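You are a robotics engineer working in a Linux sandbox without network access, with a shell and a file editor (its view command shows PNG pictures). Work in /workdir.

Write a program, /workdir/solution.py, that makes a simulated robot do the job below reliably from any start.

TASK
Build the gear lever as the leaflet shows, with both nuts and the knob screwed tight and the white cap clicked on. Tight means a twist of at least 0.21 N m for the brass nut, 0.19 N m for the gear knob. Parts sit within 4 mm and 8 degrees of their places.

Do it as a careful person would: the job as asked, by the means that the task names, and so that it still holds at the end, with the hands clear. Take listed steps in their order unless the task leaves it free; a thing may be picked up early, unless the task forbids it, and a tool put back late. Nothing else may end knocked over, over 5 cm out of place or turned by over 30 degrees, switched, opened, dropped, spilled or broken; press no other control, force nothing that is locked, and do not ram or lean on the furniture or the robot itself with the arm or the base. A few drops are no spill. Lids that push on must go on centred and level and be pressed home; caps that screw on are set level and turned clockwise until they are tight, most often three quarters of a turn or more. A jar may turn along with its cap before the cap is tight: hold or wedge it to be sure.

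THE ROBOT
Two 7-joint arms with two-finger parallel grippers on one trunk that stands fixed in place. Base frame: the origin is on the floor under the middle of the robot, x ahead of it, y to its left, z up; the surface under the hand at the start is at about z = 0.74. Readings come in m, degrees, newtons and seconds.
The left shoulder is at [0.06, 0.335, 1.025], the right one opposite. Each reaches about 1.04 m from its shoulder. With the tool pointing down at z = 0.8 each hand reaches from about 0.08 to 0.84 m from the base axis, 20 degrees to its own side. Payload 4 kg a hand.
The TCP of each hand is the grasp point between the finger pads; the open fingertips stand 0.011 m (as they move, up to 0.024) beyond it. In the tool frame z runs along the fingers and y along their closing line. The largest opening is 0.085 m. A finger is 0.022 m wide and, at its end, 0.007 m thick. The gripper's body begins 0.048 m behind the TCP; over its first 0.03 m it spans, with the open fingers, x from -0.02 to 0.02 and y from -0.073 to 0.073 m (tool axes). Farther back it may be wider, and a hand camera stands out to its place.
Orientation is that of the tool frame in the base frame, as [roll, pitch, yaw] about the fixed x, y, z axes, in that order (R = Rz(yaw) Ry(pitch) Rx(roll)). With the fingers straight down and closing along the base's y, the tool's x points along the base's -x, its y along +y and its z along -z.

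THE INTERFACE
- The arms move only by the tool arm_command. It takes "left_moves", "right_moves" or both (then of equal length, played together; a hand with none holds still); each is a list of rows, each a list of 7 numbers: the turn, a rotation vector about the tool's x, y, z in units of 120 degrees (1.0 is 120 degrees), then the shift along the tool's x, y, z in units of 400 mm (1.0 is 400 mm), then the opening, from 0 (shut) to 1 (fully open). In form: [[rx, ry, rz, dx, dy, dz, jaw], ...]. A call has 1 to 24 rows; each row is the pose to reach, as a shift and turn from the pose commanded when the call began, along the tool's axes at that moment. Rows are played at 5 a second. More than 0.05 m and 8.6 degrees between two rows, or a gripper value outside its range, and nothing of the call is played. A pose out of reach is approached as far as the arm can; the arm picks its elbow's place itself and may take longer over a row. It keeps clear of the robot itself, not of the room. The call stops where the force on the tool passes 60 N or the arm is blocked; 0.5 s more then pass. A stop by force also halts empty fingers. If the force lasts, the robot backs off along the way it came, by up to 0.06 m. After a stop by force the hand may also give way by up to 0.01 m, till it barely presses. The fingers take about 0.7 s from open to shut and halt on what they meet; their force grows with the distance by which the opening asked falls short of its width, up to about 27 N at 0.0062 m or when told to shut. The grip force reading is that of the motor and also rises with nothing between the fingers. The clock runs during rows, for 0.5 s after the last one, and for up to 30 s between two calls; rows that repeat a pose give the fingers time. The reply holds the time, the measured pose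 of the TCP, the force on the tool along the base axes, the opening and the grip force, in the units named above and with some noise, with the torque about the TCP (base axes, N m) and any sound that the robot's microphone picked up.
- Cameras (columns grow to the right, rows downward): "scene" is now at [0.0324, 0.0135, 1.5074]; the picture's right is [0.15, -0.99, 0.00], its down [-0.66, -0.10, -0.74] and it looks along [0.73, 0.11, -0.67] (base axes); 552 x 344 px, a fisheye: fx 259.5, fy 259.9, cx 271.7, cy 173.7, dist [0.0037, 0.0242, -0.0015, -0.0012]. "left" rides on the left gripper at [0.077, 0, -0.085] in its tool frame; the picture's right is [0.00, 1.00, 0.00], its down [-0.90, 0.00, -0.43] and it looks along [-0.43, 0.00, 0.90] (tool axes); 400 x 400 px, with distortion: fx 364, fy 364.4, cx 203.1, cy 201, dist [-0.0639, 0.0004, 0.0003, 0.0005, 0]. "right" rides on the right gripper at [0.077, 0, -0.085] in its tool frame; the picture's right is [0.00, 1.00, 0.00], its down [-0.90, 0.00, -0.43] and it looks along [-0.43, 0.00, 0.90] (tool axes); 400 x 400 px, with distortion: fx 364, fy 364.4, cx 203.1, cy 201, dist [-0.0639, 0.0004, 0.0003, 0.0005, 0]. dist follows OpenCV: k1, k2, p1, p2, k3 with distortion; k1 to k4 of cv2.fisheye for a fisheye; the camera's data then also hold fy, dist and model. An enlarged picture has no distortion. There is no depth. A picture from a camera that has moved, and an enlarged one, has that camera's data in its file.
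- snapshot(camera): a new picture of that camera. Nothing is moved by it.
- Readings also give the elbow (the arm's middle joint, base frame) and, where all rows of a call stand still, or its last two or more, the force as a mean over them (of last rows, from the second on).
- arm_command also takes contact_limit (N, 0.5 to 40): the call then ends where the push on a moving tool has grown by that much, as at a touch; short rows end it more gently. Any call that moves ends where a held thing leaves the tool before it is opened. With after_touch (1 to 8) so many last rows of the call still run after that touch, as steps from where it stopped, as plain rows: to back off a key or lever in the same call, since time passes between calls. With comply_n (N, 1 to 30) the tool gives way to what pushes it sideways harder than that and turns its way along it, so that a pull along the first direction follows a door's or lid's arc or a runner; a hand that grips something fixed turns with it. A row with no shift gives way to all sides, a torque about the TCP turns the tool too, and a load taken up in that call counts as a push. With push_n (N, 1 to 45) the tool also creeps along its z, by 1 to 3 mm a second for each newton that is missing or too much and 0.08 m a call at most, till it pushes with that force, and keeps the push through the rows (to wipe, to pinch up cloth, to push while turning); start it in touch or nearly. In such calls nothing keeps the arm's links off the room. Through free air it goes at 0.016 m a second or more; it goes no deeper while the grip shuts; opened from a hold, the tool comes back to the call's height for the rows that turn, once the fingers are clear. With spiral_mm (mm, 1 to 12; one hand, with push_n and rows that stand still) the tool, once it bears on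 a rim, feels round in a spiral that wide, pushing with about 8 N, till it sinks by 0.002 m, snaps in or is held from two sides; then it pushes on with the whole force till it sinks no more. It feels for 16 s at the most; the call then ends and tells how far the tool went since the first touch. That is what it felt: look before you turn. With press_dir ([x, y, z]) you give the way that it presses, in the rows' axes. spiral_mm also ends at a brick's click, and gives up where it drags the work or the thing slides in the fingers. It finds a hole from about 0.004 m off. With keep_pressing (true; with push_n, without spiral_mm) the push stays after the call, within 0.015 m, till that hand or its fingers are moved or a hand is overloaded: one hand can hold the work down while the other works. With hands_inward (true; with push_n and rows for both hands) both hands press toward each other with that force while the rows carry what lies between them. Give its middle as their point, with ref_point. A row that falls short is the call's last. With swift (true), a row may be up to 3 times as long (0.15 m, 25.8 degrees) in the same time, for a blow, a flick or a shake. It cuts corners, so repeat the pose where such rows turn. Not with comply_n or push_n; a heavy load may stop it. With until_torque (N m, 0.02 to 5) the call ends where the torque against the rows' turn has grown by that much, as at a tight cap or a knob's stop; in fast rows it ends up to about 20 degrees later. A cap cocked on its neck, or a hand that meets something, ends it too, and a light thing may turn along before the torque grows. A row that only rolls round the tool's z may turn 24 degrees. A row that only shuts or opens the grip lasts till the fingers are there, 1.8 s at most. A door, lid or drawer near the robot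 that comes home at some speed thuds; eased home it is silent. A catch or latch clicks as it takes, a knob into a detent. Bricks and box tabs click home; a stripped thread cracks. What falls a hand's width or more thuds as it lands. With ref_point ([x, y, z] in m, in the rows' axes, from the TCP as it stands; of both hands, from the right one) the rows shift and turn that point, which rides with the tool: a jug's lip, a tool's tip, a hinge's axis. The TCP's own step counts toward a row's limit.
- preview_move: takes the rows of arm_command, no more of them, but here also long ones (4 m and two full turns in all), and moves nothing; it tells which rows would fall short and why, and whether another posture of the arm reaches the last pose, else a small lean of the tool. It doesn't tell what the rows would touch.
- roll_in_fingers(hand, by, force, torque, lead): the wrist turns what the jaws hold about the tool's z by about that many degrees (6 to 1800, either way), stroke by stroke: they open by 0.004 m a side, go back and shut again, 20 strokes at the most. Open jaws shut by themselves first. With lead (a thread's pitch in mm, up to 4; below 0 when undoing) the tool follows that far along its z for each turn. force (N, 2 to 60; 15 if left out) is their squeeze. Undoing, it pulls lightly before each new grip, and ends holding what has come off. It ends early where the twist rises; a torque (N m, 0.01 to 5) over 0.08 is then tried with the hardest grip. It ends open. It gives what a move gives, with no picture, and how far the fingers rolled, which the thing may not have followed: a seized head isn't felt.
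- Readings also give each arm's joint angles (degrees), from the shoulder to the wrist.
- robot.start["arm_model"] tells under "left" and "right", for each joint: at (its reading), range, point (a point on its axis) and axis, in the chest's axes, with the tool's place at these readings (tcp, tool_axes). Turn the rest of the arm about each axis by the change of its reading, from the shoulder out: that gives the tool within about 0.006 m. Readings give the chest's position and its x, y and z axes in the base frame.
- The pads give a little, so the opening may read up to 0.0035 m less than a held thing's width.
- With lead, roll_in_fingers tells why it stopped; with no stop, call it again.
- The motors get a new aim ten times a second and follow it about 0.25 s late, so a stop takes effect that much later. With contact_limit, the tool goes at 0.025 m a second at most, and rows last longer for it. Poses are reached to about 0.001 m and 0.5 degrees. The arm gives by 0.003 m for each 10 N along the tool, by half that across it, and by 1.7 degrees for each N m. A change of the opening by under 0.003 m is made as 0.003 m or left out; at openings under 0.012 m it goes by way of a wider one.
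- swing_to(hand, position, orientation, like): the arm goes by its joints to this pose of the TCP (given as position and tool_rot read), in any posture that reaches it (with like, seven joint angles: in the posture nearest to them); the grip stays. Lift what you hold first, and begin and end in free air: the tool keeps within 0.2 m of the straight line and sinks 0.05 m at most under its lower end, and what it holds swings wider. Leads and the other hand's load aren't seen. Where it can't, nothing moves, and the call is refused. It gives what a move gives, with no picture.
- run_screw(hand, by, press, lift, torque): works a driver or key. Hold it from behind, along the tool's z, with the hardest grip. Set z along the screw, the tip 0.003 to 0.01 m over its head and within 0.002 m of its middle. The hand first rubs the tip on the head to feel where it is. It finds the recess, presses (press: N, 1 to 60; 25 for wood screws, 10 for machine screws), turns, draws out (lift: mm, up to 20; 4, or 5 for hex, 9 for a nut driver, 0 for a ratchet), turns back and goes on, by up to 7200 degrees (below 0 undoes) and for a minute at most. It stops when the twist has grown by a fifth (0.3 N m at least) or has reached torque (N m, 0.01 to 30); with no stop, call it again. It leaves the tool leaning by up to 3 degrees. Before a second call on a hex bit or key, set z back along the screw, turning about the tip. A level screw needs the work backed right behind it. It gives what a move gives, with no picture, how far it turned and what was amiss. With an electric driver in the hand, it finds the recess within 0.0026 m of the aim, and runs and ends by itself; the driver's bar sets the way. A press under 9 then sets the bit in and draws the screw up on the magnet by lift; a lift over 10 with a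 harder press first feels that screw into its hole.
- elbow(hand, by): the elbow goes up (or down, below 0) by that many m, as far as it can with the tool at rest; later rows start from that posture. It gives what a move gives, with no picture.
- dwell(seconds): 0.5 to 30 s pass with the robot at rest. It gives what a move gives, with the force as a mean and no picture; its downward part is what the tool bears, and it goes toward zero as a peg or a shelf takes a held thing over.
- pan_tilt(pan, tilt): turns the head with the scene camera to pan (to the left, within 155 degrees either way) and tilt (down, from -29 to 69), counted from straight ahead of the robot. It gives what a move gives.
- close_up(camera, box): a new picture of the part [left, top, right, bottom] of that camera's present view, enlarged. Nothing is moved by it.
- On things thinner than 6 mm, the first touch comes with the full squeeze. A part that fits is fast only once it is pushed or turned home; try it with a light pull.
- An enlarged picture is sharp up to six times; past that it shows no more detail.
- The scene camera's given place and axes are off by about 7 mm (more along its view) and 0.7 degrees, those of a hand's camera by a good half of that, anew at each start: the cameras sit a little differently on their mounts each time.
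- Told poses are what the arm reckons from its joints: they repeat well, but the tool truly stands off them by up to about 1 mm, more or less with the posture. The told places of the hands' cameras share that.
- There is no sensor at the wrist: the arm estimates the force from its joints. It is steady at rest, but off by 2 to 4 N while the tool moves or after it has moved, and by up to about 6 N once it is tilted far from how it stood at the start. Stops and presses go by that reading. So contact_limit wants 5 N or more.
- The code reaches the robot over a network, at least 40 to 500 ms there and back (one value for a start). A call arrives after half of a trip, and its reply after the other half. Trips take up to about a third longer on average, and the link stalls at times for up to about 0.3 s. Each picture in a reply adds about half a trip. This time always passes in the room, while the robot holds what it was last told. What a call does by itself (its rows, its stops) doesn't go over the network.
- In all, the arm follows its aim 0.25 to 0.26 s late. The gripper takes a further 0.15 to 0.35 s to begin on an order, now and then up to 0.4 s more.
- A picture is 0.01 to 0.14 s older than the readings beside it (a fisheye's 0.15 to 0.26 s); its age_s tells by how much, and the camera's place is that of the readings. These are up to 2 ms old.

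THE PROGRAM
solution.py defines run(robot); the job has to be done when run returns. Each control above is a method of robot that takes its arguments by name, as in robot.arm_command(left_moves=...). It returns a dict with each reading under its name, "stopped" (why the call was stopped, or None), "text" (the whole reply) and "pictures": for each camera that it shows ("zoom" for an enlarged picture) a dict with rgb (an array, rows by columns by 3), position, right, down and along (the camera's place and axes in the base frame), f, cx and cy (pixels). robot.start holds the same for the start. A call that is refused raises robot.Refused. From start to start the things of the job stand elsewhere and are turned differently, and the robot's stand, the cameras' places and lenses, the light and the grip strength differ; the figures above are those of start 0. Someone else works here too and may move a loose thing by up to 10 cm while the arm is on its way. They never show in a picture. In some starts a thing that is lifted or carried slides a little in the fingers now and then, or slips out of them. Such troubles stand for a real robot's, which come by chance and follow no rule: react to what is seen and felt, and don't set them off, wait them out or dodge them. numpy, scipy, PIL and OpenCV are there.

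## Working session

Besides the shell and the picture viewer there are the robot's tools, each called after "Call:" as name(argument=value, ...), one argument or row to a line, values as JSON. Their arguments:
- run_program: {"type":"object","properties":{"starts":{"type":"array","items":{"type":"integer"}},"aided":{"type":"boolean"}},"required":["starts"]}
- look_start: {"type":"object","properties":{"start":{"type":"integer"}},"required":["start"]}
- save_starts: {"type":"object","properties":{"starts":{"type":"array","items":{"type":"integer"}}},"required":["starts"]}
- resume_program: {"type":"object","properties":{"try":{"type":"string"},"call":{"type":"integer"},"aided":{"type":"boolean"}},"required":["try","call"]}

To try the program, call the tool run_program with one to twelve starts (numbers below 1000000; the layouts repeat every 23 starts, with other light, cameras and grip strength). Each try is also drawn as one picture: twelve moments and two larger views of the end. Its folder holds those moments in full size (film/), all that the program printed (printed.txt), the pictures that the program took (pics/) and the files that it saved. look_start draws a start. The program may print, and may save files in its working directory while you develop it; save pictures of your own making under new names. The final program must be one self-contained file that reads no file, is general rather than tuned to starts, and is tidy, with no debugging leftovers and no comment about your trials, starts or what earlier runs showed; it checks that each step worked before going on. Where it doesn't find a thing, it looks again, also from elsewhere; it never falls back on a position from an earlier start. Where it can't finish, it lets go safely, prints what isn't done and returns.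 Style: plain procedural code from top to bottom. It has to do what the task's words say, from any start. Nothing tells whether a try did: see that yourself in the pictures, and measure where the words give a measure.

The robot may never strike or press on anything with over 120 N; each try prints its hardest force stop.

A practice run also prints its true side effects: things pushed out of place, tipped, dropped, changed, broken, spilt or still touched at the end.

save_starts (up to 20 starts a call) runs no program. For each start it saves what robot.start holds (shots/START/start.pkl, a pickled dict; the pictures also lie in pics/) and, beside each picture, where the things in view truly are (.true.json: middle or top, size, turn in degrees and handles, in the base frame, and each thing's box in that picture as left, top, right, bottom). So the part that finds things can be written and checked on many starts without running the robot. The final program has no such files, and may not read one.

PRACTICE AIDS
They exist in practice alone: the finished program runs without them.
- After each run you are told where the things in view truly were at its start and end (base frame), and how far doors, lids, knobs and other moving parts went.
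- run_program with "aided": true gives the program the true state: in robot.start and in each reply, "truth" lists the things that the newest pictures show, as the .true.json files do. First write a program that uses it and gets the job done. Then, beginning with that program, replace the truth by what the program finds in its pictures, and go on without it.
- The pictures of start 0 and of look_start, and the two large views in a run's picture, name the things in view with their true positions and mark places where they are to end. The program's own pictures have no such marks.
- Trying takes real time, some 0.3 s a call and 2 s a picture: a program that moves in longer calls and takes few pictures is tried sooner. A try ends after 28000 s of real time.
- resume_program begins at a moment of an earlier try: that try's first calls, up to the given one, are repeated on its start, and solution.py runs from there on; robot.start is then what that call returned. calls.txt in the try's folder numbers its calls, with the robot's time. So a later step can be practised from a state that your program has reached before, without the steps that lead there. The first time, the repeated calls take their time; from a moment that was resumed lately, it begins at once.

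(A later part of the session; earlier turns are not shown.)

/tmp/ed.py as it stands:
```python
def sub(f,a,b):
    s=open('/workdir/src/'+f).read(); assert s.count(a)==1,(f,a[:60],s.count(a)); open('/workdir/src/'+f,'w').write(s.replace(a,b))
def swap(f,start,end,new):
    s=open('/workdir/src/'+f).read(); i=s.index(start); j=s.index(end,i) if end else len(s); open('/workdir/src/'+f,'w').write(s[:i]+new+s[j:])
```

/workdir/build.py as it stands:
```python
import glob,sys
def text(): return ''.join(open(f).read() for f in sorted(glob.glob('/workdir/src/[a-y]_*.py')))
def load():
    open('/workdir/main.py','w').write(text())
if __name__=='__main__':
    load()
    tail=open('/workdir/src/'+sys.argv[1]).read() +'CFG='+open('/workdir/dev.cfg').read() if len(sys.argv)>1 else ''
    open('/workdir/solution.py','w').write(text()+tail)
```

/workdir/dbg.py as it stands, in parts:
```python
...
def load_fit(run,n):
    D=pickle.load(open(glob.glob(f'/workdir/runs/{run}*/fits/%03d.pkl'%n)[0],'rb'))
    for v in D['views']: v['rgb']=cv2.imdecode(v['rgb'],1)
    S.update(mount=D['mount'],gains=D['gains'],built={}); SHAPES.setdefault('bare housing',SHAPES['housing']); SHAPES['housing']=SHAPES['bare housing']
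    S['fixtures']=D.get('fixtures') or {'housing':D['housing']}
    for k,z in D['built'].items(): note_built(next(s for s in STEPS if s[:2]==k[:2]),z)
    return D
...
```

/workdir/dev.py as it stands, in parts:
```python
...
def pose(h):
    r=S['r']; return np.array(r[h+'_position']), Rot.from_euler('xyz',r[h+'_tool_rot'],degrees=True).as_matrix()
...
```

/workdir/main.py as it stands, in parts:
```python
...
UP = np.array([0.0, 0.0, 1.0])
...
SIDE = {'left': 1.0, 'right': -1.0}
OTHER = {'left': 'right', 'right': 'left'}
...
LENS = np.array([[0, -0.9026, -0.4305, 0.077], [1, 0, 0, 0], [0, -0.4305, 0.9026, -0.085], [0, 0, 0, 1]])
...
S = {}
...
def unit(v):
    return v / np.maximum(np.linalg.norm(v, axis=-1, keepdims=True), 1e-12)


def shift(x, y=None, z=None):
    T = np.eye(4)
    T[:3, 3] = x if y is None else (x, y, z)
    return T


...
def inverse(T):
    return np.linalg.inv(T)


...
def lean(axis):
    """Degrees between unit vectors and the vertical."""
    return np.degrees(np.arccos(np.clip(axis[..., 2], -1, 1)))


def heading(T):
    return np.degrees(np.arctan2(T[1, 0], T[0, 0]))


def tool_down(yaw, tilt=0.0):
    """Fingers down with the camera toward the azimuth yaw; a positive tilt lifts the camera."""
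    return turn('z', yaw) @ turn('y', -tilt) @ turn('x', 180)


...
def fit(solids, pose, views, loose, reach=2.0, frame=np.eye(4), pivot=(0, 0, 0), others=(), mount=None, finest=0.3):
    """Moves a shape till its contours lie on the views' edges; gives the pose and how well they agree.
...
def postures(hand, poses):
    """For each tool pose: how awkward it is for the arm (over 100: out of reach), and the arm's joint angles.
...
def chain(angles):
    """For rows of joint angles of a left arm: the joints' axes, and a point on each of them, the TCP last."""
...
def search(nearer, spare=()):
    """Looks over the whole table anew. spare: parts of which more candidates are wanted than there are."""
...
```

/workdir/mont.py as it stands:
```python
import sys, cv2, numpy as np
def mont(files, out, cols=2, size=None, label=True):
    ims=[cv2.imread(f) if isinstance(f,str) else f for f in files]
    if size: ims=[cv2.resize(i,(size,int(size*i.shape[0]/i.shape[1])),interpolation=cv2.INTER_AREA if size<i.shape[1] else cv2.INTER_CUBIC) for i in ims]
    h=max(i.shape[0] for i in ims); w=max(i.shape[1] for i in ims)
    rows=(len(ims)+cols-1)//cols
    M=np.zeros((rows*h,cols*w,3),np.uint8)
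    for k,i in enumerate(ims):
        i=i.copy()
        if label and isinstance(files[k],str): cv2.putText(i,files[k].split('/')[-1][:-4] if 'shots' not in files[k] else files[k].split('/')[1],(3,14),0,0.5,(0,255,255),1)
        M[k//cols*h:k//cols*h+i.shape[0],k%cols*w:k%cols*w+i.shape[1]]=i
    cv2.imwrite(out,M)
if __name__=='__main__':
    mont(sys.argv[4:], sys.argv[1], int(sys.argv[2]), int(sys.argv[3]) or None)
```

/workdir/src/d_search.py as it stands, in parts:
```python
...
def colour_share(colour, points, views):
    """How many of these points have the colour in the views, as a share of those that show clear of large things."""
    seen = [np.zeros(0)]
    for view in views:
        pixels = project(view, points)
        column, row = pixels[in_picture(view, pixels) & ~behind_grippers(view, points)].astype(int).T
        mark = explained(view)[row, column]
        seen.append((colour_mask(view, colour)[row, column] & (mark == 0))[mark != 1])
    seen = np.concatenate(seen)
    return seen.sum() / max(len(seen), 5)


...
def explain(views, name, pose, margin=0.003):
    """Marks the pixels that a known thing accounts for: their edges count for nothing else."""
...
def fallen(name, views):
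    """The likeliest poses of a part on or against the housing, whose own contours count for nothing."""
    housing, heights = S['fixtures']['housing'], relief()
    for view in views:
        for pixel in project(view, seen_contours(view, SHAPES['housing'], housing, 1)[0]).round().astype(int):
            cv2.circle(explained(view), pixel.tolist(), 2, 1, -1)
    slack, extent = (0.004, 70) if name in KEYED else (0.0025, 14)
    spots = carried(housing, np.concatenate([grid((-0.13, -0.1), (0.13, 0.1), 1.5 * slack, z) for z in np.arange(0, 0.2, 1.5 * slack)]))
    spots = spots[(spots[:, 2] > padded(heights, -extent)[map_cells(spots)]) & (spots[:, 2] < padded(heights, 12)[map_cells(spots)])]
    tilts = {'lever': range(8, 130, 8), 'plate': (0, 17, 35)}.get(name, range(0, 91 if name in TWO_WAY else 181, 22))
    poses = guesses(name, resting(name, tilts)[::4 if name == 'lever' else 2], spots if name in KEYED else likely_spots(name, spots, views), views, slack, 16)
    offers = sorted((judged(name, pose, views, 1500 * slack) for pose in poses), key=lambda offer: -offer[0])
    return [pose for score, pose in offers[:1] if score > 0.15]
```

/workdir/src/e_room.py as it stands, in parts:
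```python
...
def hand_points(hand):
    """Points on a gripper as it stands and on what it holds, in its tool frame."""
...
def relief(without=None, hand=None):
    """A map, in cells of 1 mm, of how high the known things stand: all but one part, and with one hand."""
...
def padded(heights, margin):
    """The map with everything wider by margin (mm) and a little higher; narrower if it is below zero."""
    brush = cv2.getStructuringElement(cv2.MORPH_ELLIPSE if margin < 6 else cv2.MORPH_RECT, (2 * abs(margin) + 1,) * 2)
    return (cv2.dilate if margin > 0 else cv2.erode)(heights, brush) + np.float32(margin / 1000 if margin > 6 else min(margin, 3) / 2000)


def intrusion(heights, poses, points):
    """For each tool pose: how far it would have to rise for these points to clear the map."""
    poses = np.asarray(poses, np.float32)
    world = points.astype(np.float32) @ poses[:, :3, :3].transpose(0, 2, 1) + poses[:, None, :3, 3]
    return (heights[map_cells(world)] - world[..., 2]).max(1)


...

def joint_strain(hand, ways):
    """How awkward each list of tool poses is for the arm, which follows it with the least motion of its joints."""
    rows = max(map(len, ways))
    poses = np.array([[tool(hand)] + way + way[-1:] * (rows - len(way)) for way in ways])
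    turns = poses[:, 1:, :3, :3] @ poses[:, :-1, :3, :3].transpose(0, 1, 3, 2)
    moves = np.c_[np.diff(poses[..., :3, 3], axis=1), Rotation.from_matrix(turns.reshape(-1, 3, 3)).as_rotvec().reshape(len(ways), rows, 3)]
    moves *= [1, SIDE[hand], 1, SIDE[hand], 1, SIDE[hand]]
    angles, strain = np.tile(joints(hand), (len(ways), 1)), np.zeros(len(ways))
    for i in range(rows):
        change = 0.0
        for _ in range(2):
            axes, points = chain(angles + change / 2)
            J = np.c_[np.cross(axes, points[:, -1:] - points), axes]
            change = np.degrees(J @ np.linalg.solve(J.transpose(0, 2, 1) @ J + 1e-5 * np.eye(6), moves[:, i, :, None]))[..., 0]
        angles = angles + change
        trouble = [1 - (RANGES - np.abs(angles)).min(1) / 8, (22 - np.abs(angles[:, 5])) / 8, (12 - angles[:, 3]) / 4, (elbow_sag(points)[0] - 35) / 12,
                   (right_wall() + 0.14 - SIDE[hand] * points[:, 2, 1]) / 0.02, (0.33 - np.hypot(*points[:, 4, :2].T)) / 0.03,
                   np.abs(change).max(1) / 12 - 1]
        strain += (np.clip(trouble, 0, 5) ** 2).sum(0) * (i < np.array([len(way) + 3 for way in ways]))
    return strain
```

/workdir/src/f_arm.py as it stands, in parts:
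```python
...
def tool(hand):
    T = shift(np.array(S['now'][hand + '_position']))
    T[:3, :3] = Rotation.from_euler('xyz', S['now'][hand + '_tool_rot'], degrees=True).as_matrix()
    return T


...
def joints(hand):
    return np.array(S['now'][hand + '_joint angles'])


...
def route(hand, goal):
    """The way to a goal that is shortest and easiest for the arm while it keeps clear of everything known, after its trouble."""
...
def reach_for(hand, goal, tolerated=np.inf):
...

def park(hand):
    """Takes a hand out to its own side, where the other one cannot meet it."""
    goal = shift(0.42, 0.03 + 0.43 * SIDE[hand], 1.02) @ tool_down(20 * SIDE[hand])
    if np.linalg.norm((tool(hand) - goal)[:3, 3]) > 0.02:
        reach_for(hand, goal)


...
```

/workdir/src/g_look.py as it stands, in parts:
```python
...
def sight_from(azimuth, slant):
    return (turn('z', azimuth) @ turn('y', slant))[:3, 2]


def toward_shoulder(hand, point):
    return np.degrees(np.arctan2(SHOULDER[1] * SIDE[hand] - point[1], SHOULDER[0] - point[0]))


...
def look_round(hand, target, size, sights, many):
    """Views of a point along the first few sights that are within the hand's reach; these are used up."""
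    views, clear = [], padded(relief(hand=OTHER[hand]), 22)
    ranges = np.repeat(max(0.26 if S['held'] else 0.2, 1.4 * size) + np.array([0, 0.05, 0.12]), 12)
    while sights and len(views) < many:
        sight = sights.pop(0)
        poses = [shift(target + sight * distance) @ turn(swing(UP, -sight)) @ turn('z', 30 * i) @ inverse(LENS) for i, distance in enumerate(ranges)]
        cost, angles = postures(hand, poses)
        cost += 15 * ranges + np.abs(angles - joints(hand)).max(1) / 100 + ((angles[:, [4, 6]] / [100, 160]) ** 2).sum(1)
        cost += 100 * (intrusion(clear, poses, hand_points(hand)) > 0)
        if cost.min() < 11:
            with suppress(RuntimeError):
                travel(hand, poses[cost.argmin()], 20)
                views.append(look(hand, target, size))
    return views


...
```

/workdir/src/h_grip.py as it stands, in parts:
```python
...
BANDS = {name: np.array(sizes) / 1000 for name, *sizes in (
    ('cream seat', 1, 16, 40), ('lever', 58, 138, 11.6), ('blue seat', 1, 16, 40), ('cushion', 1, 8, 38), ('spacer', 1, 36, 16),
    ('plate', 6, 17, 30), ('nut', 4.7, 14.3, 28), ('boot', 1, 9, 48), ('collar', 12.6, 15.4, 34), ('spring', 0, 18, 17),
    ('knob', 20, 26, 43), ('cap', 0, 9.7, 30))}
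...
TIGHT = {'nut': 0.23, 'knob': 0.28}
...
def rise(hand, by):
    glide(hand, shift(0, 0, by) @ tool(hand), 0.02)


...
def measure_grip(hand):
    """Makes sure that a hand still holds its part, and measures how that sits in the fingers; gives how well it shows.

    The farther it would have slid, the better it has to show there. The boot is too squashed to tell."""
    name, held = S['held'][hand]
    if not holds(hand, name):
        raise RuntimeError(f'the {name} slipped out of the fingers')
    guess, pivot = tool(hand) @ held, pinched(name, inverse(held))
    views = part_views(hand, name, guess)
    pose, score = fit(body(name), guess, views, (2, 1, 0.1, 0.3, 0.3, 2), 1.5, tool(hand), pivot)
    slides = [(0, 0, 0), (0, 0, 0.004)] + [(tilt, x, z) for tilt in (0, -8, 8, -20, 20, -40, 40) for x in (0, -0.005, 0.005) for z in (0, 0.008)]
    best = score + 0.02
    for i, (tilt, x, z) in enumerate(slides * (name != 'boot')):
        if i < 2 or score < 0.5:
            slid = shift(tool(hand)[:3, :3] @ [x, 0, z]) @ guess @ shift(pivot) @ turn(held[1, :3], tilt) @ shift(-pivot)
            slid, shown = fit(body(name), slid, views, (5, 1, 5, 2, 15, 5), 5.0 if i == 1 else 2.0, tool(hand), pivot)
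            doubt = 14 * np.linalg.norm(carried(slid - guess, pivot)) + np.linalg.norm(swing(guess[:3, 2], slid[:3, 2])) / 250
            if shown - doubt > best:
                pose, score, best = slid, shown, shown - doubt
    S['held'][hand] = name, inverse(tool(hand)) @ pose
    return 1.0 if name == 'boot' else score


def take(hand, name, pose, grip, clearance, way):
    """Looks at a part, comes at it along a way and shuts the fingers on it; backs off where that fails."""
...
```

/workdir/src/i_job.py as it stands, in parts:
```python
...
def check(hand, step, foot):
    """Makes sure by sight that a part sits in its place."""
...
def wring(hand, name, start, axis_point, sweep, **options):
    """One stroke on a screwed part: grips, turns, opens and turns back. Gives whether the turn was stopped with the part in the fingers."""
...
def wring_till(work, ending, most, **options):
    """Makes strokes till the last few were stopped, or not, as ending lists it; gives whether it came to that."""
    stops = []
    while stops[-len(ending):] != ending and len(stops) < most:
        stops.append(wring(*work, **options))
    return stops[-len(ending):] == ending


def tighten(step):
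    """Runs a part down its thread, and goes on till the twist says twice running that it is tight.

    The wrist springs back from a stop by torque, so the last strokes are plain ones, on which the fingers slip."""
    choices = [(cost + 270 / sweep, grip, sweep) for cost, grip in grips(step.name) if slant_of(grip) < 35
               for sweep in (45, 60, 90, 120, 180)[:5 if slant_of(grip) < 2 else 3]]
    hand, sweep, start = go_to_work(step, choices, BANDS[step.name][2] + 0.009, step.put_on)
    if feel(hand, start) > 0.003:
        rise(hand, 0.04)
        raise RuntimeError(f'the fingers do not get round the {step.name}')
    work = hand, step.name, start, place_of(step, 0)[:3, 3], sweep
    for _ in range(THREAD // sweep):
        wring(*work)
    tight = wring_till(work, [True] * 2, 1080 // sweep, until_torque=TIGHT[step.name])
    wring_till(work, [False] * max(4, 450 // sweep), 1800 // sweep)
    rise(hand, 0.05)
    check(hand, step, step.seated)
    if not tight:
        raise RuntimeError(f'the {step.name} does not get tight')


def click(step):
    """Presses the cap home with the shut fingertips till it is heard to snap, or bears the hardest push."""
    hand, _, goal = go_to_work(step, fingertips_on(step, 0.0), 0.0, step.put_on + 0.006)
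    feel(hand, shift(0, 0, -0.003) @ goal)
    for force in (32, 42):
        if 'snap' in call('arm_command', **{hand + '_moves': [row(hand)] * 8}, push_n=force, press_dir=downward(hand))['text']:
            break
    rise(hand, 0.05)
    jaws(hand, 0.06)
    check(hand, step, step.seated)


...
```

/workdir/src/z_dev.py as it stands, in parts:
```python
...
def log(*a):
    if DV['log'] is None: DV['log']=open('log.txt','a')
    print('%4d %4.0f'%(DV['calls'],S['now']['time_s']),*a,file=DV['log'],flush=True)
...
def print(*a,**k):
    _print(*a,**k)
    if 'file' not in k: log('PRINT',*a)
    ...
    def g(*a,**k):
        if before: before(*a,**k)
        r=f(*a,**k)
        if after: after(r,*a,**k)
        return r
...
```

View /workdir/runs/026_start5/film.png

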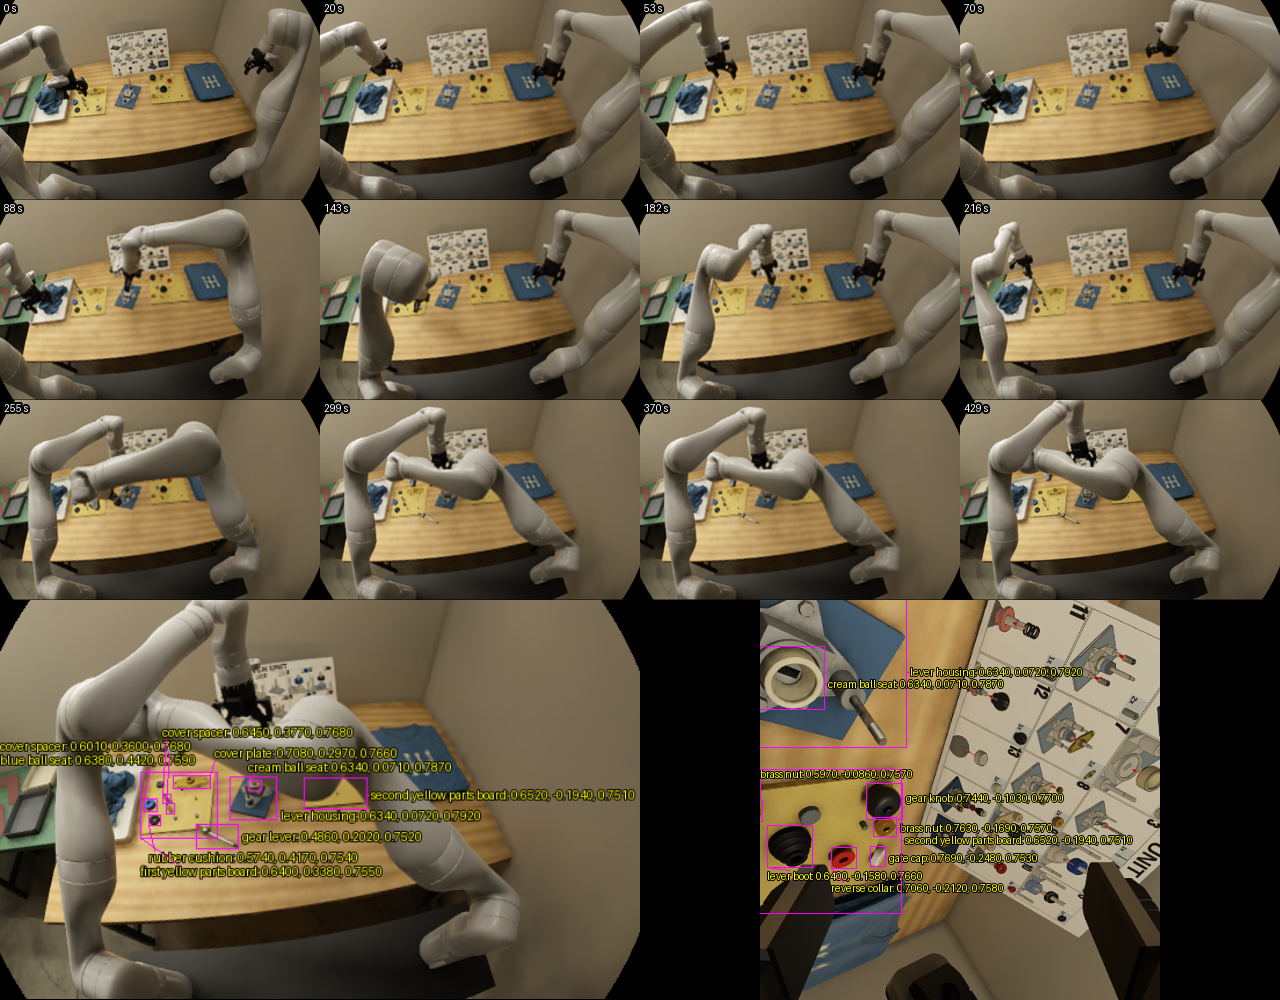

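```bash
cd /workdir && cat > /tmp/ag.py <<'E'
import sys; sys.path.insert(0,'/workdir')
from dbg import *
import re
def beads(p):
    ends=np.stack([p[:,0],p[:,2],p[:,4],p[:,4]+0.62*(p[:,6]-p[:,4])],1)
    return (ends[:,:-1,None]+np.linspace(0,1,9)[:,None]*np.diff(ends,axis=1)[:,:,None]).reshape(len(p),-1,3)
def gap(a,b):
    A=beads(chain(a[None])[1])[0]; B=beads(chain(b[None])[1])[0]*[1,-1,1]
    d=np.linalg.norm(A[:,None]-B,axis=2); i,j=np.unravel_index(d.argmin(),d.shape); return '%.0f(%d,%d)'%(d.min()*1000,i,j)
for run in sorted(glob.glob('runs/02[4-9]*')):
    L=open(run+'/log.txt').read().split('\n'); out=[]; holder=None; last=None
    pend=[]
    for l in L:
        m=re.search(r'fit(\d+) sight_tang housing',l)
        if m:
            D=load_fit(run[5:]+'/../'+run[5:],int(m.group(1))) if 0 else pickle.load(open(run+'/fits/%03d.pkl'%int(m.group(1)),'rb')); S['fixtures']={}
            for v in D['views']:
                h=v['hand']; T=dict(zip(SIDE,[g[0] for g in v['grippers']]))
                holder=postures(OTHER[h],[T[OTHER[h]]])[1][0]
                out.append(gap(postures(h,[T[h]])[1][0],holder))
            for j in pend: out.append('SHORT'+gap(j,holder))
            pend=[]
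        if 'ARRIVE' in l:
            j=np.array(re.search(r'to \[([^\]]*)\]',l).group(1).split(),float)
            if 'sight_tang' in l or 'line_up' in l: pend.append(j)
            elif 'park' in l and holder is not None and out[-1][:4]!='PARK': out.append('PARK'+gap(j,holder))
    print(run[5:],' '.join(out))
E
python3 /tmp/ag.py; grep -h ARRIVE runs/02[45]*/log.txt | cut -c1-330
```

```text
024_start0 289(26,26) 119(15,5) 270(26,26) 186(26,26)
024_start10 220(26,26) 268(26,26)
 189  332   ARRIVE the left hand was stopped: stopped in row 4 (left hand): the ['glide', 'rise', 'pick_up', 'fit_part', 'build_in'] miss [0 -0 -0] [-0. -0. -0.] from [ -9.1  54.5 -13.9  72.   18.7  48.6 -32. ] to [ -9.4  51.  -14.6  70.1  17.5  53.9 -30.7] goal [690 367 830] [ 0.12  0.05 -0.99] (array([0.]), array([[ -6.6624146
 587 1018   ARRIVE the right hand was stopped: stopped in row 4 (right hand): t ['glide', 'rise', 'pick_up', 'fit_part', 'build_in'] miss [-0 -0 -0] [-0.  0. -0.] from [  16.5   61.7   16.9   56.2   -8.5   65.5 -101.6] to [  16.5   58.6   17.4   54.2   -8.1   70.5 -101.4] goal [694 -259 822] [-0.02 -0.13 -0.99] (array([0.]), arr
   2    5   ARRIVE the right hand fell short of its aim ['reach_for', 'park', 'travel', 'survey', 'get_bearings'] miss [127 239 -190] [  1.   1. 138.] from [ -29.4   23.2   18.6   77.7   -7.3   80.2 -132.3] to [ -39.    34.9    4.5   26.5   -2.5  117.7 -117. ] goal [420 -400 1020] [ 0.  0. -1.] (array([0.]), array([[-37.68359108
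   4    8   ARRIVE the right hand was stopped: stopped in row 5 (right hand): t ['reach_for', 'park', 'travel', 'survey', 'get_bearings'] miss [146 233 -179] [  0.   1. 121.] from [ -39.    34.9    4.5   26.5   -2.5  117.7 -117. ] to [-3.890e+01  3.740e+01  5.000e-01  2.420e+01  1.000e-01  1.175e+02
   6   11   ARRIVE the right hand fell short of its aim ['reach_for', 'park', 'travel', 'survey', 'get_bearings'] miss [147 225 -184] [  1.   2. 107.] from [-3.890e+01  3.740e+01  5.000e-01  2.420e+01  1.000e-01  1.175e+02
 311  628   ARRIVE the left hand was stopped: stopped in row 23 (left hand): th ['reach_for', 'travel', 'put_in', 'fit_part', 'build_in'] miss [-38 -33 -10] [  2.  -4. -30.] from [   9.7   56.    -1.3   57.1   11.6   73.3 -138.8] to [ 13.   50.5 -34.7  50.2  25.1  75.1 -18. ] goal [654 -29 968] [ 0.17 -0.19 -0.97] (array([0.]), 
 655 1327   ARRIVE the right hand was stopped: stopped in row 5 (right hand): t ['reach_for', 'travel', 'put_in', 'fit_part', 'build_in'] miss [28 116 29] [-0.  0. 14.] from [  4.5  48.3  12.3  75.7 -11.5  57.9 -30.4] to [ 20.5  44.2   8.   74.5  -6.2  61.8 -30.9] goal [589 -52 896] [-0.  0. -1.] (array([0.]), array([[ 23.034031
  85  176   ARRIVE the left hand was stopped: stopped in row 8 (left hand): the ['reach_for', 'travel', 'put_in', 'fit_part', 'build_in'] miss [-94 138 -40] [-0.  0. -9.] from [-14.2  53.6 -20.2  66.5  18.7  62.7 120.5] to [  0.4  50.2 -23.1  54.6  18.2  78.3 115.6] goal [675 61 884] [ 0.  0. -1.] (array([0.31403324]), array([[ 
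 296  622   ARRIVE the right hand fell short of its aim ['reach_for', 'travel', 'look_round', 'sight_tang'] miss [-178 -46 -269] [ 3.  4. 21.] from [  7.   19.9  -4.6  83.3   1.6  77.  -11.4] to [ 32.8  27.4 -28.   44.9  37.1  93.5 110.9] goal [534 40 913] [ 0.54  0.   -0.84] (array([0.39667759]), array([[ 41.98426791,  35.29678
 158  263   ARRIVE the left hand fell short of its aim ['reach_for', 'travel', 'look_round', 'sight_tang'] miss [158 147 -36] [   7.   46. -109.] from [  10.7   27.4   23.9  113.6  -66.2   59.8 -111.8] to [  8.3  46.8 -75.4  75.8  55.9 117.3  39.6] goal [482 -2 889] [ 0.66  0.53 -0.53] (array([2.37724999]), array([[ 60.779763  ,
 227  374   ARRIVE the left hand was stopped: stopped in row 11 (left hand): th ['reach_for', 'travel', 'put_in', 'fit_part', 'build_in'] miss [-3 -5 1] [ 1. -0. -1.] from [ 10.5  42.4   9.   88.9  -8.1  49.6 -30.9] to [ 28.1  46.7   1.8  51.8  -0.9  82.3 -25.4] goal [608 44 958] [-0.01  0.   -1.  ] (array([0.]), array([[ 24.058
1086 1879   ARRIVE the right hand was stopped: stopped in row 4 (right hand): t ['glide', 'rise', 'pick_up', 'fit_part', 'build_in'] miss [0 -0 -1] [-0.  0.  0.] from [  1.8  62.6   7.5  52.5 -10.6  58.5  25.9] to [  1.7  59.5   7.7  50.5 -10.   63.5  25.2] goal [756 -330 824] [ 0.12  0.04 -0.99] (array([0.]), array([[-3.8824499
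 171  332   ARRIVE the left hand fell short of its aim ['reach_for', 'travel', 'look_round', 'sight_tang'] miss [-82 148 -160] [20. -1. -3.] from [-25.2  52.7 -65.8  93.9  23.5  35.8 173.5] to [ 16.6  33.3 -57.   65.4  50.5  77.9 138.3] goal [528 -102 908] [ 0.57  0.21 -0.79] (array([0.04281667]), array([[ 54.46924742,  47.68959
 175  337   ARRIVE the left hand fell short of its aim ['reach_for', 'travel', 'look_round', 'sight_tang'] miss [-101 280 -91] [  -6.   65. -126.] from [ 28.   26.8 -30.8  66.   33.6  70.4 147. ] to [ 28.6  25.9 -31.3  62.3  32.9  74.9 148. ] goal [654 41 888] [ 0.14 -0.83 -0.54] (array([0.]), array([[ -1.88392715,  52.83794091,
 177  340   ARRIVE the left hand fell short of its aim ['reach_for', 'travel', 'look_round', 'sight_tang'] miss [-91 -295 -31] [ -3.  50. 135.] from [ 28.6  25.9 -31.3  62.3  32.9  74.9 148. ] to [ 19.5  26.7 -31.4  65.5  30.7  68.8 154.7] goal [541 -170 886] [ 0.78  0.36 -0.51] (array([0.]), array([[ 65.41207694,  66.15257827, Traceback (most recent call last):
  File "/tmp/ag.py", line 24, in <module>
    j=np.array(re.search(r'to \[([^\]]*)\]',l).group(1).split(),float)
               ^^^^^^^^^^^^^^^^^^^^^^^^^^^^^^^^^^^^^
AttributeError: 'NoneType' object has no attribute 'group'
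```

```bash
cd /workdir && sed -i "s/if 'ARRIVE' in l:/if 'ARRIVE' in l and re.search(r'to \\\\[([^\\\\]]*)\\\\]',l):/" /tmp/ag.py && python3 /tmp/ag.py
```

```text
024_start0 289(26,26) 119(15,5) 270(26,26) 186(26,26)
024_start10 220(26,26) 268(26,26)
024_start11 234(26,26) 121(15,5)
024_start2 278(26,26) 115(17,8)
024_start3 
024_start4 
024_start5 180(26,26) 180(26,26) 182(26,26) 217(26,26)
024_start8 
025_start24 155(17,10) 216(26,26)
025_start25 277(26,26) 118(17,8) 280(26,26) 115(17,8)
025_start26 176(26,26) 163(17,11) 174(26,26) 277(26,26) SHORT140(26,14)
025_start29 235(26,26) 233(26,26) SHORT73(20,13) 236(26,26) 216(26,26)
025_start30 301(26,26) 85(17,6) 280(26,26) 84(17,6)
025_start31 188(17,6) 220(26,26) 222(26,26) 221(26,26)
025_start32 230(26,26) 100(17,6) 225(26,26) 213(26,23) SHORT109(26,14) SHORT116(26,14) SHORT138(26,16)
025_start33 228(26,26) 215(26,26) 180(26,26) 271(26,26)
026_start10 
026_start2 280(26,26) 137(17,8) 278(26,26) 230(26,26) SHORT141(17,10) 277(26,26) SHORT164(17,10)
026_start3 
026_start30 
026_start5 199(17,11) SHORT79(17,6) SHORT102(17,7) SHORT102(17,7) 176(26,26) 77(17,6) PARK47(17,6)
026_start7 301(26,26) 86(17,6) 276(26,26) SHORT94(17,6) SHORT93(16,4) SHORT94(16,4) SHORT94(16,4) SHORT94(16,4)
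026_start8 219(19,11) 221(26,26) 186(17,6) 187(26,26)
026_start9 229(26,26) 101(17,6) 228(26,26) 242(26,26) SHORT116(26,14)
```

```bash
cd /workdir && for k in 2 8 10 7 9; do echo "== $k"; grep -A200 "TEST DROP" runs/026_start$k/log.txt | grep "PRINT\|fallen\|refind\|search\|push_down\|take \|STEP\|set_down\|hand_over\|shows" | grep -v "fit[0-9]* take" | cut -c1-170 | head -42; done
```

```text
== 2
 100  190 PRINT Trouble: TEST DROP.
 113  220   fit10 shows cream seat 0.10 moved [-1.4 1.6 1.7] [ 0.1 -0.4  0.7] err[0.6 7.8 19.9] tilt 0.8/0
 121  235   fit11 fallen cream seat 4 [('0.44', '[12 14 52]', 'err[-0.5 1.3 0.9] tilt 0.5/0')]
 128  250   fit12 refind cream seat 0.53 3 views at [665 -73 792] moved [0 0 -0] err[-0.4 1.4 0.6] tilt 0.2/0
 128  250  take right cream seat slant 0 lean 0 tip 6.5 clearance 9
 152  287   fit21 shows cream seat 0.57 moved [0.7 0.2 -1.7] [-0.   0.3 -0. ] err[0.5 -0.0 -1.4] tilt 0.3/0
 152  287 STEP 1 lever cpu 162
 160  304   fit22 refind lever 0.61 3 views at [731 173 763] moved [-0 0 -0] err[-0.9 -0.6 0.7] tilt 95.2/95
 160  304  take left lever slant 105 lean 10 tip 71.8 clearance 9
 173  324  hand_over
 178  338  take right lever slant 0 lean 30 tip 103.7 clearance 7
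 213  395 PRINT Trouble: TEST DROP.
 229  442   fit41 shows lever 0.11 moved [-0.1 0.2 -0.1] [ 0.6 -0.3 -0.3] err[-177.4 61.9 -37.1] tilt 0.7/95
 237  458   fit42 fallen lever 4 []
 237  458  search
 288  558   fit43 refind lever 0.50 3 views at [755 99 762] moved [-0 -2 2] err[-0.4 -0.8 0.1] tilt 95.1/95
 288  558  take left lever slant 105 lean 10 tip 71.0 clearance 9
 301  579  hand_over
 306  593  take right lever slant 0 lean 30 tip 103.7 clearance 7
 362  712   fit65 shows lever 0.65 moved [1.0 -0.2 -1.8] [-0.4  0.3  0. ] err[0.4 0.4 -2.1] tilt 0.5/1
 362  712 PRINT The gear lever is built.
== 8
 254  432 PRINT Trouble: TEST DROP.
 256  435  push_down
 272  467   fit66 shows blue seat 0.64 moved [-0.4 0.4 -0.1] [ 0.3  0.2 -0. ] err[-0.7 0.1 0.5] tilt 0.4/0
 272  467 STEP 3 cushion cpu 179
 280  481   fit67 refind cushion 0.62 3 views at [664 330 754] moved [-0 0 -2] err[-0.3 -0.5 0.5] tilt 0.0/0
 280  481  take left cushion slant 0 lean 0 tip 2.5 clearance 9
 303  519 PRINT Trouble: TEST DROP.
 305  522  push_down
 323  558   fit78 shows cushion 0.19 moved [1.5 0.4 0.8] [-0.5 -1.3  0.6] err[-28.0 74.8 -81.0] tilt 1.5/0
 334  581   fit79 fallen cushion 4 [('0.65', '[-83 52 17]', 'err[-0.2 -1.0 0.9] tilt 0.1/0')]
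 342  605   fit80 refind cushion 0.54 3 views at [707 -31 754] moved [-0 2 -2] err[-0.3 1.0 -1.5] tilt 0.0/0
 342  605  take right cushion slant 8 lean 8 tip 4.5 clearance 9
 363  645   fit90 shows cushion 0.63 moved [0.9 0.9 -1.0] [ 0.1 -0.7 -0. ] err[1.6 -0.9 -0.5] tilt 0.7/0
 363  645 PRINT The gear lever is built.
== 10
  96  205 PRINT Trouble: TEST DROP.
  98  209  push_down
 117  256   fit11 shows spacer 0.09 moved [1.0 -1.0 1.4] [ 0.8  1.5 -0.4] err[0.6 -27.3 -13.9] tilt 1.8/67
 127  282   fit12 refind spacer 0.56 3 views at [732 175 758] moved [1 -0 -3] err[-0.2 -0.4 0.5] tilt 0.0/0
 127  282  take left spacer slant 0 lean 0 tip 12.7 clearance 9
 151  328   fit26 shows spacer 0.62 moved [-0.2 0.5 -0.1] [ 0.1 -0.   0. ] err[-0.3 0.9 -0.5] tilt 0.1/0
 151  328 STEP 5 spacer cpu 157
 151  328  search
 202  427   fit27 refind spacer 0.18 3 views at [926 -132 752] moved [26 -6 4] err[343.8 -106.4 -37.1] tilt 66.7/64
 213  462   fit28 refind spacer 0.19 6 views at [940 -129 746] moved [15 4 -6] err[358.3 -102.8 -43.4] tilt 89.8/64
 213  462 PRINT Trouble: the spacer is not to be found.
 221  485   fit29 fallen spacer 4 [('0.42', '[-27 5 50]', 'err[-1.0 1.2 1.3] tilt 65.6/64')]
 228  503   fit30 refind spacer 0.63 3 views at [581 -25 790] moved [0 0 -0] err[-0.6 1.3 1.2] tilt 64.6/64
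 228  503  take left spacer slant 45 lean 23 tip 24.3 clearance 9
 239  528  set_down
 252  562   fit35 refind spacer 0.66 3 views at [439 3 758] moved [-1 3 0] err[-0.4 1.9 0.5] tilt 0.0/0
 252  562  take right spacer slant 0 lean 0 tip 3.7 clearance 9
 273  600 PRINT Trouble: TEST DROP.
 283  627   fit44 shows spacer 0.11 moved [2.1 1.5 0.9] [-1.4  1.2  0.3] err[-10.4 -43.1 0.8] tilt 1.8/100
 291  648   fit45 fallen spacer 4 [('0.44', '[10 -2 49]', 'err[-0.4 0.8 0.5] tilt 79.6/100')]
 298  666   fit46 refind spacer 0.65 3 views at [619 -23 788] moved [0 0 -0] err[0.0 1.1 0.3] tilt 79.8/100
 298  666  take left spacer slant 90 lean 10 tip 24.3 clearance 9
 308  696  hand_over
 310  702  take right spacer slant 180 lean 90 tip 10.7 clearance 7
 321  722  hand_over
 324  732  take left spacer slant 8 lean 90 tip 18.4 clearance 7
 351  786   fit69 shows spacer 0.62 moved [0.4 0.3 -0.0] [ 0.1 -0.1  0. ] err[-1.2 1.2 -0.7] tilt 0.2/180
 351  786 PRINT The gear lever is built.
== 7
 209  406 PRINT Trouble: TEST DROP.
 221  439   fit44 shows knob 0.09 moved [0.0 -0.4 0.2] [-0.1 -0.5  0.3] err[-229.0 -396.3 121.4] tilt 0.6/149
 221  439   fit45 shows knob 0.11 moved [0.3 -0.9 -0.5] [ 0.7  0.2 -0.4] err[-229.8 -399.1 117.0] tilt 0.9/149
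 221  439   fit46 shows knob 0.11 moved [0.1 -0.3 0.3] [-1.1  0.7 -0.1] err[-231.1 -400.8 114.0] tilt 1.2/149
 230  460   fit47 fallen knob 4 [('0.49', '[-132 54 42]', 'err[292.0 174.4 22.5] tilt 177.4/149')]
 237  476   fit48 refind knob 0.26 3 views at [583 -288 762] moved [5 -23 -21] err[297.5 151.8 1.9] tilt 167.8/149
 246  501   fit49 refind knob 0.30 6 views at [583 -289 763] moved [0 -0 1] err[297.5 151.5 2.5] tilt 171.0/149
 246  501  search
 288  543 PRINT Trouble: the knob is not to be found.
 297  596   fit50 shows knob 0.07 moved [-0.2 -0.0 0.3] [-1.3  0.4  0.6] err[328.5 323.5 -104.2] tilt 1.5/149
 297  596   fit51 shows knob 0.10 moved [0.1 0.6 -0.6] [ 0.3 -0.6 -0.5] err[327.5 326.2 -108.9] tilt 0.8/149
 297  596   fit52 shows knob 0.10 moved [0.3 -0.0 0.7] [-0.8 -0.7 -0.2] err[326.6 327.8 -111.4] tilt 1.1/149
 306  614   fit53 fallen knob 4 [('0.47', '[-132 53 43]', 'err[292.7 174.8 23.1] tilt 177.8/149')]
 313  629   fit54 refind knob 0.26 3 views at [579 -283 770] moved [0 -18 -13] err[293.1 157.0 10.4] tilt 88.1/149
 322  653   fit55 refind knob 0.27 6 views at [583 -288 763] moved [4 -5 -8] err[297.2 151.7 2.5] tilt 170.9/149
 322  653  search
 378  758   fit56 refind knob 0.66 3 views at [285 -440 760] moved [-0 0 -1] err[-0.9 0.4 0.1] tilt 148.9/149
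 378  758  take right knob slant 165 lean 16 tip 28.8 clearance 9
 388  776  hand_over
 390  780  take left knob slant 8 lean 90 tip 14.1 clearance 7
 416  824   fit73 shows knob 0.80 moved [-0.6 0.4 1.1] [-0.   0.6  0. ] err[0.8 0.0 1.1] tilt 0.7/0
 486 1002   fit75 shows knob 0.77 moved [0.5 -0.0 0.8] [0.  0.2 0. ] err[-0.4 0.0 0.6] tilt 0.2/0
 486 1002 STEP 13 cap cpu 334
 495 1017   fit76 refind cap 0.72 3 views at [643 -464 756] moved [0 1 -1] err[-0.3 0.2 0.5] tilt 0.0/0
 495 1017  take right cap slant 0 lean 0 tip 2.8 clearance 9
 517 1052 PRINT Trouble: TEST DROP.
 527 1072   fit86 shows cap 0.20 moved [-1.1 -1.1 1.3] [-0.1 -0.9 -0.5] err[-67.1 146.7 -105.0] tilt 1.0/180
 535 1089   fit87 fallen cap 4 [('0.66', '[51 58 18]', 'err[0.3 -0.4 1.5] tilt 179.7/180')]
 542 1108   fit88 refind cap 0.75 3 views at [535 -87 758] moved [-0 -0 -1] err[0.2 -0.5 0.9] tilt 179.6/180
 542 1108  take left cap slant 165 lean 15 tip 6.8 clearance 9
 554 1136  hand_over
 558 1146  take right cap slant 0 lean 88 tip 2.8 clearance 7
 585 1191   fit105 shows cap 0.78 moved [0.8 0.5 -1.5] [ 0.1 -0.3  0. ] err[0.3 0.5 -1.2] tilt 0.3/0
 599 1216   fit107 shows cap 0.75 moved [0.3 -0.7 -0.6] [-0.   0.3  0. ] err[0.2 -0.5 -0.4] tilt 0.3/0
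 599 1216 PRINT The gear lever is built.
== 9
 332  585 PRINT Trouble: TEST DROP.
 334  589  push_down
 352  626   fit74 shows plate 0.07 moved [-0.1 0.3 0.3] [0.7 1.8 0.2] err[-6.6 -4.2 -14.4] tilt 1.8/6
 364  657   fit75 fallen plate 4 [('0.48', '[1 2 75]', 'err[-0.3 0.9 0.6] tilt 5.6/6')]
 372  674   fit76 refind plate 0.55 3 views at [639 -84 814] moved [-0 0 -0] err[-0.5 0.9 0.3] tilt 5.7/6
 372  674  take right plate slant 15 lean 21 tip 11.5 clearance 5
 398  715 PRINT Trouble: TEST DROP.
 409  742   fit85 shows plate 0.07 moved [0.3 0.2 0.5] [ 0.5  1.9 -0.3] err[-55.1 35.0 -41.1] tilt 2.0/53
 421  772   fit86 fallen plate 4 [('0.20', '[-135 -89 21]', 'err[49.4 -95.3 -16.3] tilt 42.2/53')]
 429  790   fit87 refind plate 0.11 3 views at [709 -207 755] moved [-20 13 -6] err[29.5 -82.2 -22.1] tilt 14.0/53
 429  790  search
 485  878   fit88 refind plate 0.14 3 views at [639 -221 766] moved [-1 0 -2] err[-40.9 -95.6 -11.5] tilt 16.7/53
 491  890   fit89 refind plate 0.14 3 views at [639 -217 765] moved [-0 3 -1] err[-40.7 -92.2 -11.7] tilt 19.1/53
 491  890 PRINT Trouble: the plate is not to be found.
 491  890  push_down
 507  921   fit91 shows plate 0.05 moved [0.3 0.3 -0.5] [-1.1 -1.5 -0.4] err[43.8 -63.7 5.2] tilt 1.9/53
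 516  939   fit92 fallen plate 4 []
 516  939  search
 572 1029   fit93 refind plate 0.16 3 views at [590 340 752] moved [-4 -1 -0] err[-90.3 464.7 -25.2] tilt 18.3/53
 578 1040   fit94 refind plate 0.13 6 views at [567 340 748] moved [-22 1 -3] err[-112.8 465.3 -28.5] tilt 0.0/53
 587 1068   fit95 refind plate 0.17 3 views at [680 -120 766] moved [-1 4 4] err[-0.0 4.7 -10.5] tilt 0.0/53
 593 1083   fit96 refind plate 0.14 6 views at [680 -123 766] moved [-0 -2 0] err[-0.4 2.2 -10.5] tilt 0.0/53
 600 1100   fit97 refind plate 0.15 3 views at [638 -220 766] moved [0 -0 -0] err[-41.8 -95.1 -10.9] tilt 20.8/53
 600 1100 PRINT Trouble: the plate is not to be found.
 607 1119   fit98 shows plate 0.06 moved [-0.0 0.2 -1.1] [-0.9 -1.9  0.2] err[43.7 -63.6 4.7] tilt 2.1/53
 616 1137   fit99 fallen plate 4 []
 616 1137  search
 666 1218   fit100 refind plate 0.22 3 views at [680 -123 773] moved [1 3 7] err[0.1 1.9 -4.0] tilt 37.5/53
 673 1236   fit101 refind plate 0.55 6 views at [680 -125 777] moved [-0 -1 4] err[-0.3 0.4 0.1] tilt 53.8/53
 673 1236  take right plate slant 0 lean 54 tip 13.5 clearance 3
```

```bash
cd /workdir && cat > /tmp/e3.py <<'E'
exec(open('/tmp/ed.py').read())
sub('e_room.py',"def joint_strain(hand, ways):",'''def arm_gap(hand, points):
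    """For the joints' points of chain: how far (m) the axes of this arm stay from those of the other, up to the grippers."""
    corners = np.r_[points, chain(joints(OTHER[hand])[None])[1] * [1, -1, 1]][:, ::2]
    runs = np.diff(corners, axis=1) * [[1], [1], [0.6]]
    beads = (corners[:, :3, None] + np.linspace(0, 1, 9)[:, None] * runs[:, :, None]).reshape(len(corners), -1, 3)
    return np.linalg.norm(beads[:-1, :, None] - beads[-1], axis=3).min((1, 2))


def joint_strain(hand, ways):''')
sub('e_room.py',"                   np.abs(change).max(1) / 12 - 1]","                   np.abs(change).max(1) / 12 - 1, (0.16 - arm_gap(hand, points)) / 0.015]")
swap('f_arm.py',"def park(hand):",None,'''def park(hand, tolerated=np.inf):
    """Takes a hand out to its own side, where the other one cannot meet it."""
    goal = shift(0.42, 0.03 + 0.43 * SIDE[hand], 1.02) @ tool_down(20 * SIDE[hand])
    if np.linalg.norm((tool(hand) - goal)[:3, 3]) > 0.02:
        reach_for(hand, goal, tolerated)


def make_way(hand):
    """Parks the other hand unless that holds something. If it cannot get out past this one, this one goes first."""
    if OTHER[hand] not in S['held']:
        try:
            park(OTHER[hand], 40)
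        except RuntimeError:
            with suppress(RuntimeError):
                park(hand, 40)
            park(OTHER[hand])


def travel(hand, goal):
    make_way(hand)
    reach_for(hand, goal)
''')
sub('g_look.py',"""    views, clear = [], padded(relief(hand=OTHER[hand]), 22)
""","""    make_way(hand)
    views, clear = [], padded(relief(hand=OTHER[hand]), 22)
""")
sub('g_look.py',"        cost += 100 * (intrusion(clear, poses, hand_points(hand)) > 0)\n","        cost += 100 * (intrusion(clear, poses, hand_points(hand)) > 0) + 100 * (arm_gap(hand, chain(angles)[1]) < 0.17)\n")
sub('g_look.py',"                travel(hand, poses[cost.argmin()], 20)","                reach_for(hand, poses[cost.argmin()], 20)")
sub('d_search.py',"""    for view in views:
        for pixel in project""","""    for other, pose in S['parts']:
        if other != name:
            explain(views, other, pose, 0.0015)
    for view in views:
        for pixel in project""")
sub('d_search.py',"'plate': (0, 17, 35)}","'plate': (0, 17, 35, 53, 71, 89)}")
sub('d_search.py',"whose own contours count for nothing.","whose own contours, like other parts, count for nothing.")
swap('i_job.py',"    tight = wring_till","def click",'''    tight = wring_till(work, [True] * 2, 1080 // sweep, until_torque=min(TIGHT[step.name], S['strength'] * BANDS[step.name][2] / 3))
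    plain = 20 if step.name == 'nut' and S['strength'] < 26 else max(4, 450 // sweep)
    wring_till(work, [False] * min(plain, 5), 12)
    for _ in range(plain - 5):
        wring(*work)
    rise(hand, 0.05)
    check(hand, step, step.seated)
    if not tight and S['troubles'] < 3:
        raise RuntimeError(f'the {step.name} does not get tight')
    if not tight:
        print(f'The {step.name} is down on its seat, but was not felt to be tight.')


''')
sub('h_grip.py',"""    S['held'][hand] = name, inverse(tool(hand)) @ pose


def pick_up""","""    S['held'][hand] = name, inverse(tool(hand)) @ pose
    S['strength'] = S['now'][hand + '_gripper_force']


def pick_up""")
E
python3 /tmp/e3.py; cat > /tmp/tg.py <<'E'
import sys; sys.path.insert(0,'/workdir')
from dbg import *
import re
def setpose(h,T,j=None):
    S['now'][h+'_position']=T[:3,3]; S['now'][h+'_tool_rot']=Rotation.from_matrix(T[:3,:3]).as_euler('xyz',degrees=True); S['now'][h+'_joint angles']=postures(h,[T])[1][0] if j is None else j; S['now'][h+'_width']=0.012
def fake_reach(hand,goal,tol=np.inf):
    tr,P=route(hand,goal); OUT.append('t%.0f'%tr)
    if tr>tol: raise RuntimeError
    setpose(hand,goal); OUT[-1]+='/g%.0f'%(arm_gap(hand,chain(joints(hand)[None])[1])[0]*1000)
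main.reach_for=fake_reach; main.look=lambda h,t,s: OUT.append('V%.0f,%.0f'%(np.degrees(np.arctan2(*((tool(h)@LENS)[1::-1,3]-t[1::-1])))-heading(S['fixtures']['housing'])%180,lean(unit((tool(h)@LENS)[:3,3]-t))))
for run in sorted(glob.glob('runs/02[4-9]*')):
    ns=re.findall(r'fit(\d+) sight_tang lever',open(run+'/log.txt').read())
    for n in ns[::2][:2]:
        D=pickle.load(open(run+'/fits/%03d.pkl'%int(n),'rb')); St=pickle.load(open(run+'/state1.pkl','rb'))
        S.update(fixtures=St['fixtures']|{'housing':D['housing']},parts=[p for p in St['parts'] if p[0]!='lever'],now={},opening={'left':0.085,'right':0.085},mount=D['mount'])
        v=D['views'][0]; helper=v['hand']; hand=OTHER[helper]; T=dict(zip(SIDE,[g[0] for g in v['grippers']])); pose=D['pose']
        setpose(hand,T[hand]); S['held']={hand:('lever',inverse(T[hand])@pose)}; S['opening'][hand]=0
        park_pose=shift(0.42,0.03+0.43*SIDE[helper],1.02)@tool_down(20*SIDE[helper]); setpose(helper,park_pose); OUT=[]
        housing=D['housing']; target=pose[:3,3]+UP*0.005
        across = heading(housing) + 90 + 180 * (abs((heading(housing) - toward_shoulder(helper, target) + 270) % 360 - 180) > 90)
        sides = sorted((-55, 0, 55, -110, 110), key=lambda side: abs((across + side - toward_shoulder(helper, target) + 180) % 360 - 180))
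        main.look_round(helper, target, 0.11, [sight_from(across + side, slant) for slant in (58, 45) for side in sides], 2)
        fake_reach(helper,park_pose)
        print(run[5:],helper,' '.join(OUT),flush=True)
E
python3 /tmp/tg.py
```

```text
024_start0 left t0/g295 V35,58 t0/g182 V-270,58 t0/g548
024_start0 left t0/g278 V35,58 t0/g190 V-20,58 t0/g513
024_start10 left t0/g222 V90,58 t2075 t0/g271 V35,58 t0/g520
024_start11 left t0/g239 V-35,58 t0/g177 V-340,58 t272/g472
024_start2 left t0/g282 V-35,58 t61 t0/g231 V-90,58 t0/g579
024_start5 right t3/g183 V-325,58 t32 t32 t0/g195 V-325,45 t0/g520
024_start5 right t9/g186 V-325,58 t72 t9/g257 V-215,58 t0/g519
025_start24 left t1/g187 V20,58 t1/g220 V-35,58 t0/g645
025_start25 left t0/g283 V-35,58 t49 t0/g221 V-90,58 t0/g579
025_start25 left t0/g285 V-35,58 t62 t6/g181 V-90,58 t0/g583
025_start26 right t0/g179 V-145,58 t0/g171 V-200,58 t0/g494
025_start26 right t0/g178 V-145,58 t2/g170 V-200,58 t0/g490
025_start29 left t0/g207 V-35,58 t0/g180 V-340,58 t33/g448
025_start29 left t0/g279 V-35,58 t0/g179 V-340,58 t61/g449
025_start30 left t0/g308 V35,58 t12/g177 V-270,58 t89/g610
025_start30 left t0/g287 V35,58 t20 t2/g185 V-20,58 t0/g615
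025_start31 right t0/g221 V-325,58 t0/g188 V-270,58 t0/g498
025_start31 right t0/g189 V-325,58 t9/g190 V-270,58 t0/g499
025_start32 left t0/g233 V35,58 t0/g226 V-20,58 t0/g590
025_start32 left t0/g228 V35,58 t0/g221 V-20,58 t0/g585
025_start33 left t0/g187 V145,58 t10/g223 V90,58 t0/g520
025_start33 left t0/g187 V90,58 t2565 t0/g208 V35,58 t0/g524
026_start2 left t0/g284 V-35,58 t56 t0/g233 V-90,58 t0/g582
026_start2 left t0/g282 V-35,58 t3/g178 V-340,58 t27/g580
026_start5 right t1/g200 V-325,58 t0/g180 V-270,58 t0/g517
026_start5 right t3/g181 V-325,58 t41 t5/g266 V-215,58 t0/g521
026_start7 left t0/g307 V35,58 t0/g235 V-20,58 t0/g612
026_start7 left t0/g283 V35,58 t2/g183 V-20,58 t0/g616
026_start8 right t0/g189 V-325,58 t0/g186 V-270,58 t0/g497
026_start8 right t0/g217 V-325,58 t0/g186 V-270,58 t0/g497
026_start9 left t0/g232 V35,58 t0/g226 V-20,58 t0/g587
026_start9 left t0/g230 V35,58 t0/g184 V-20,58 t0/g584
```

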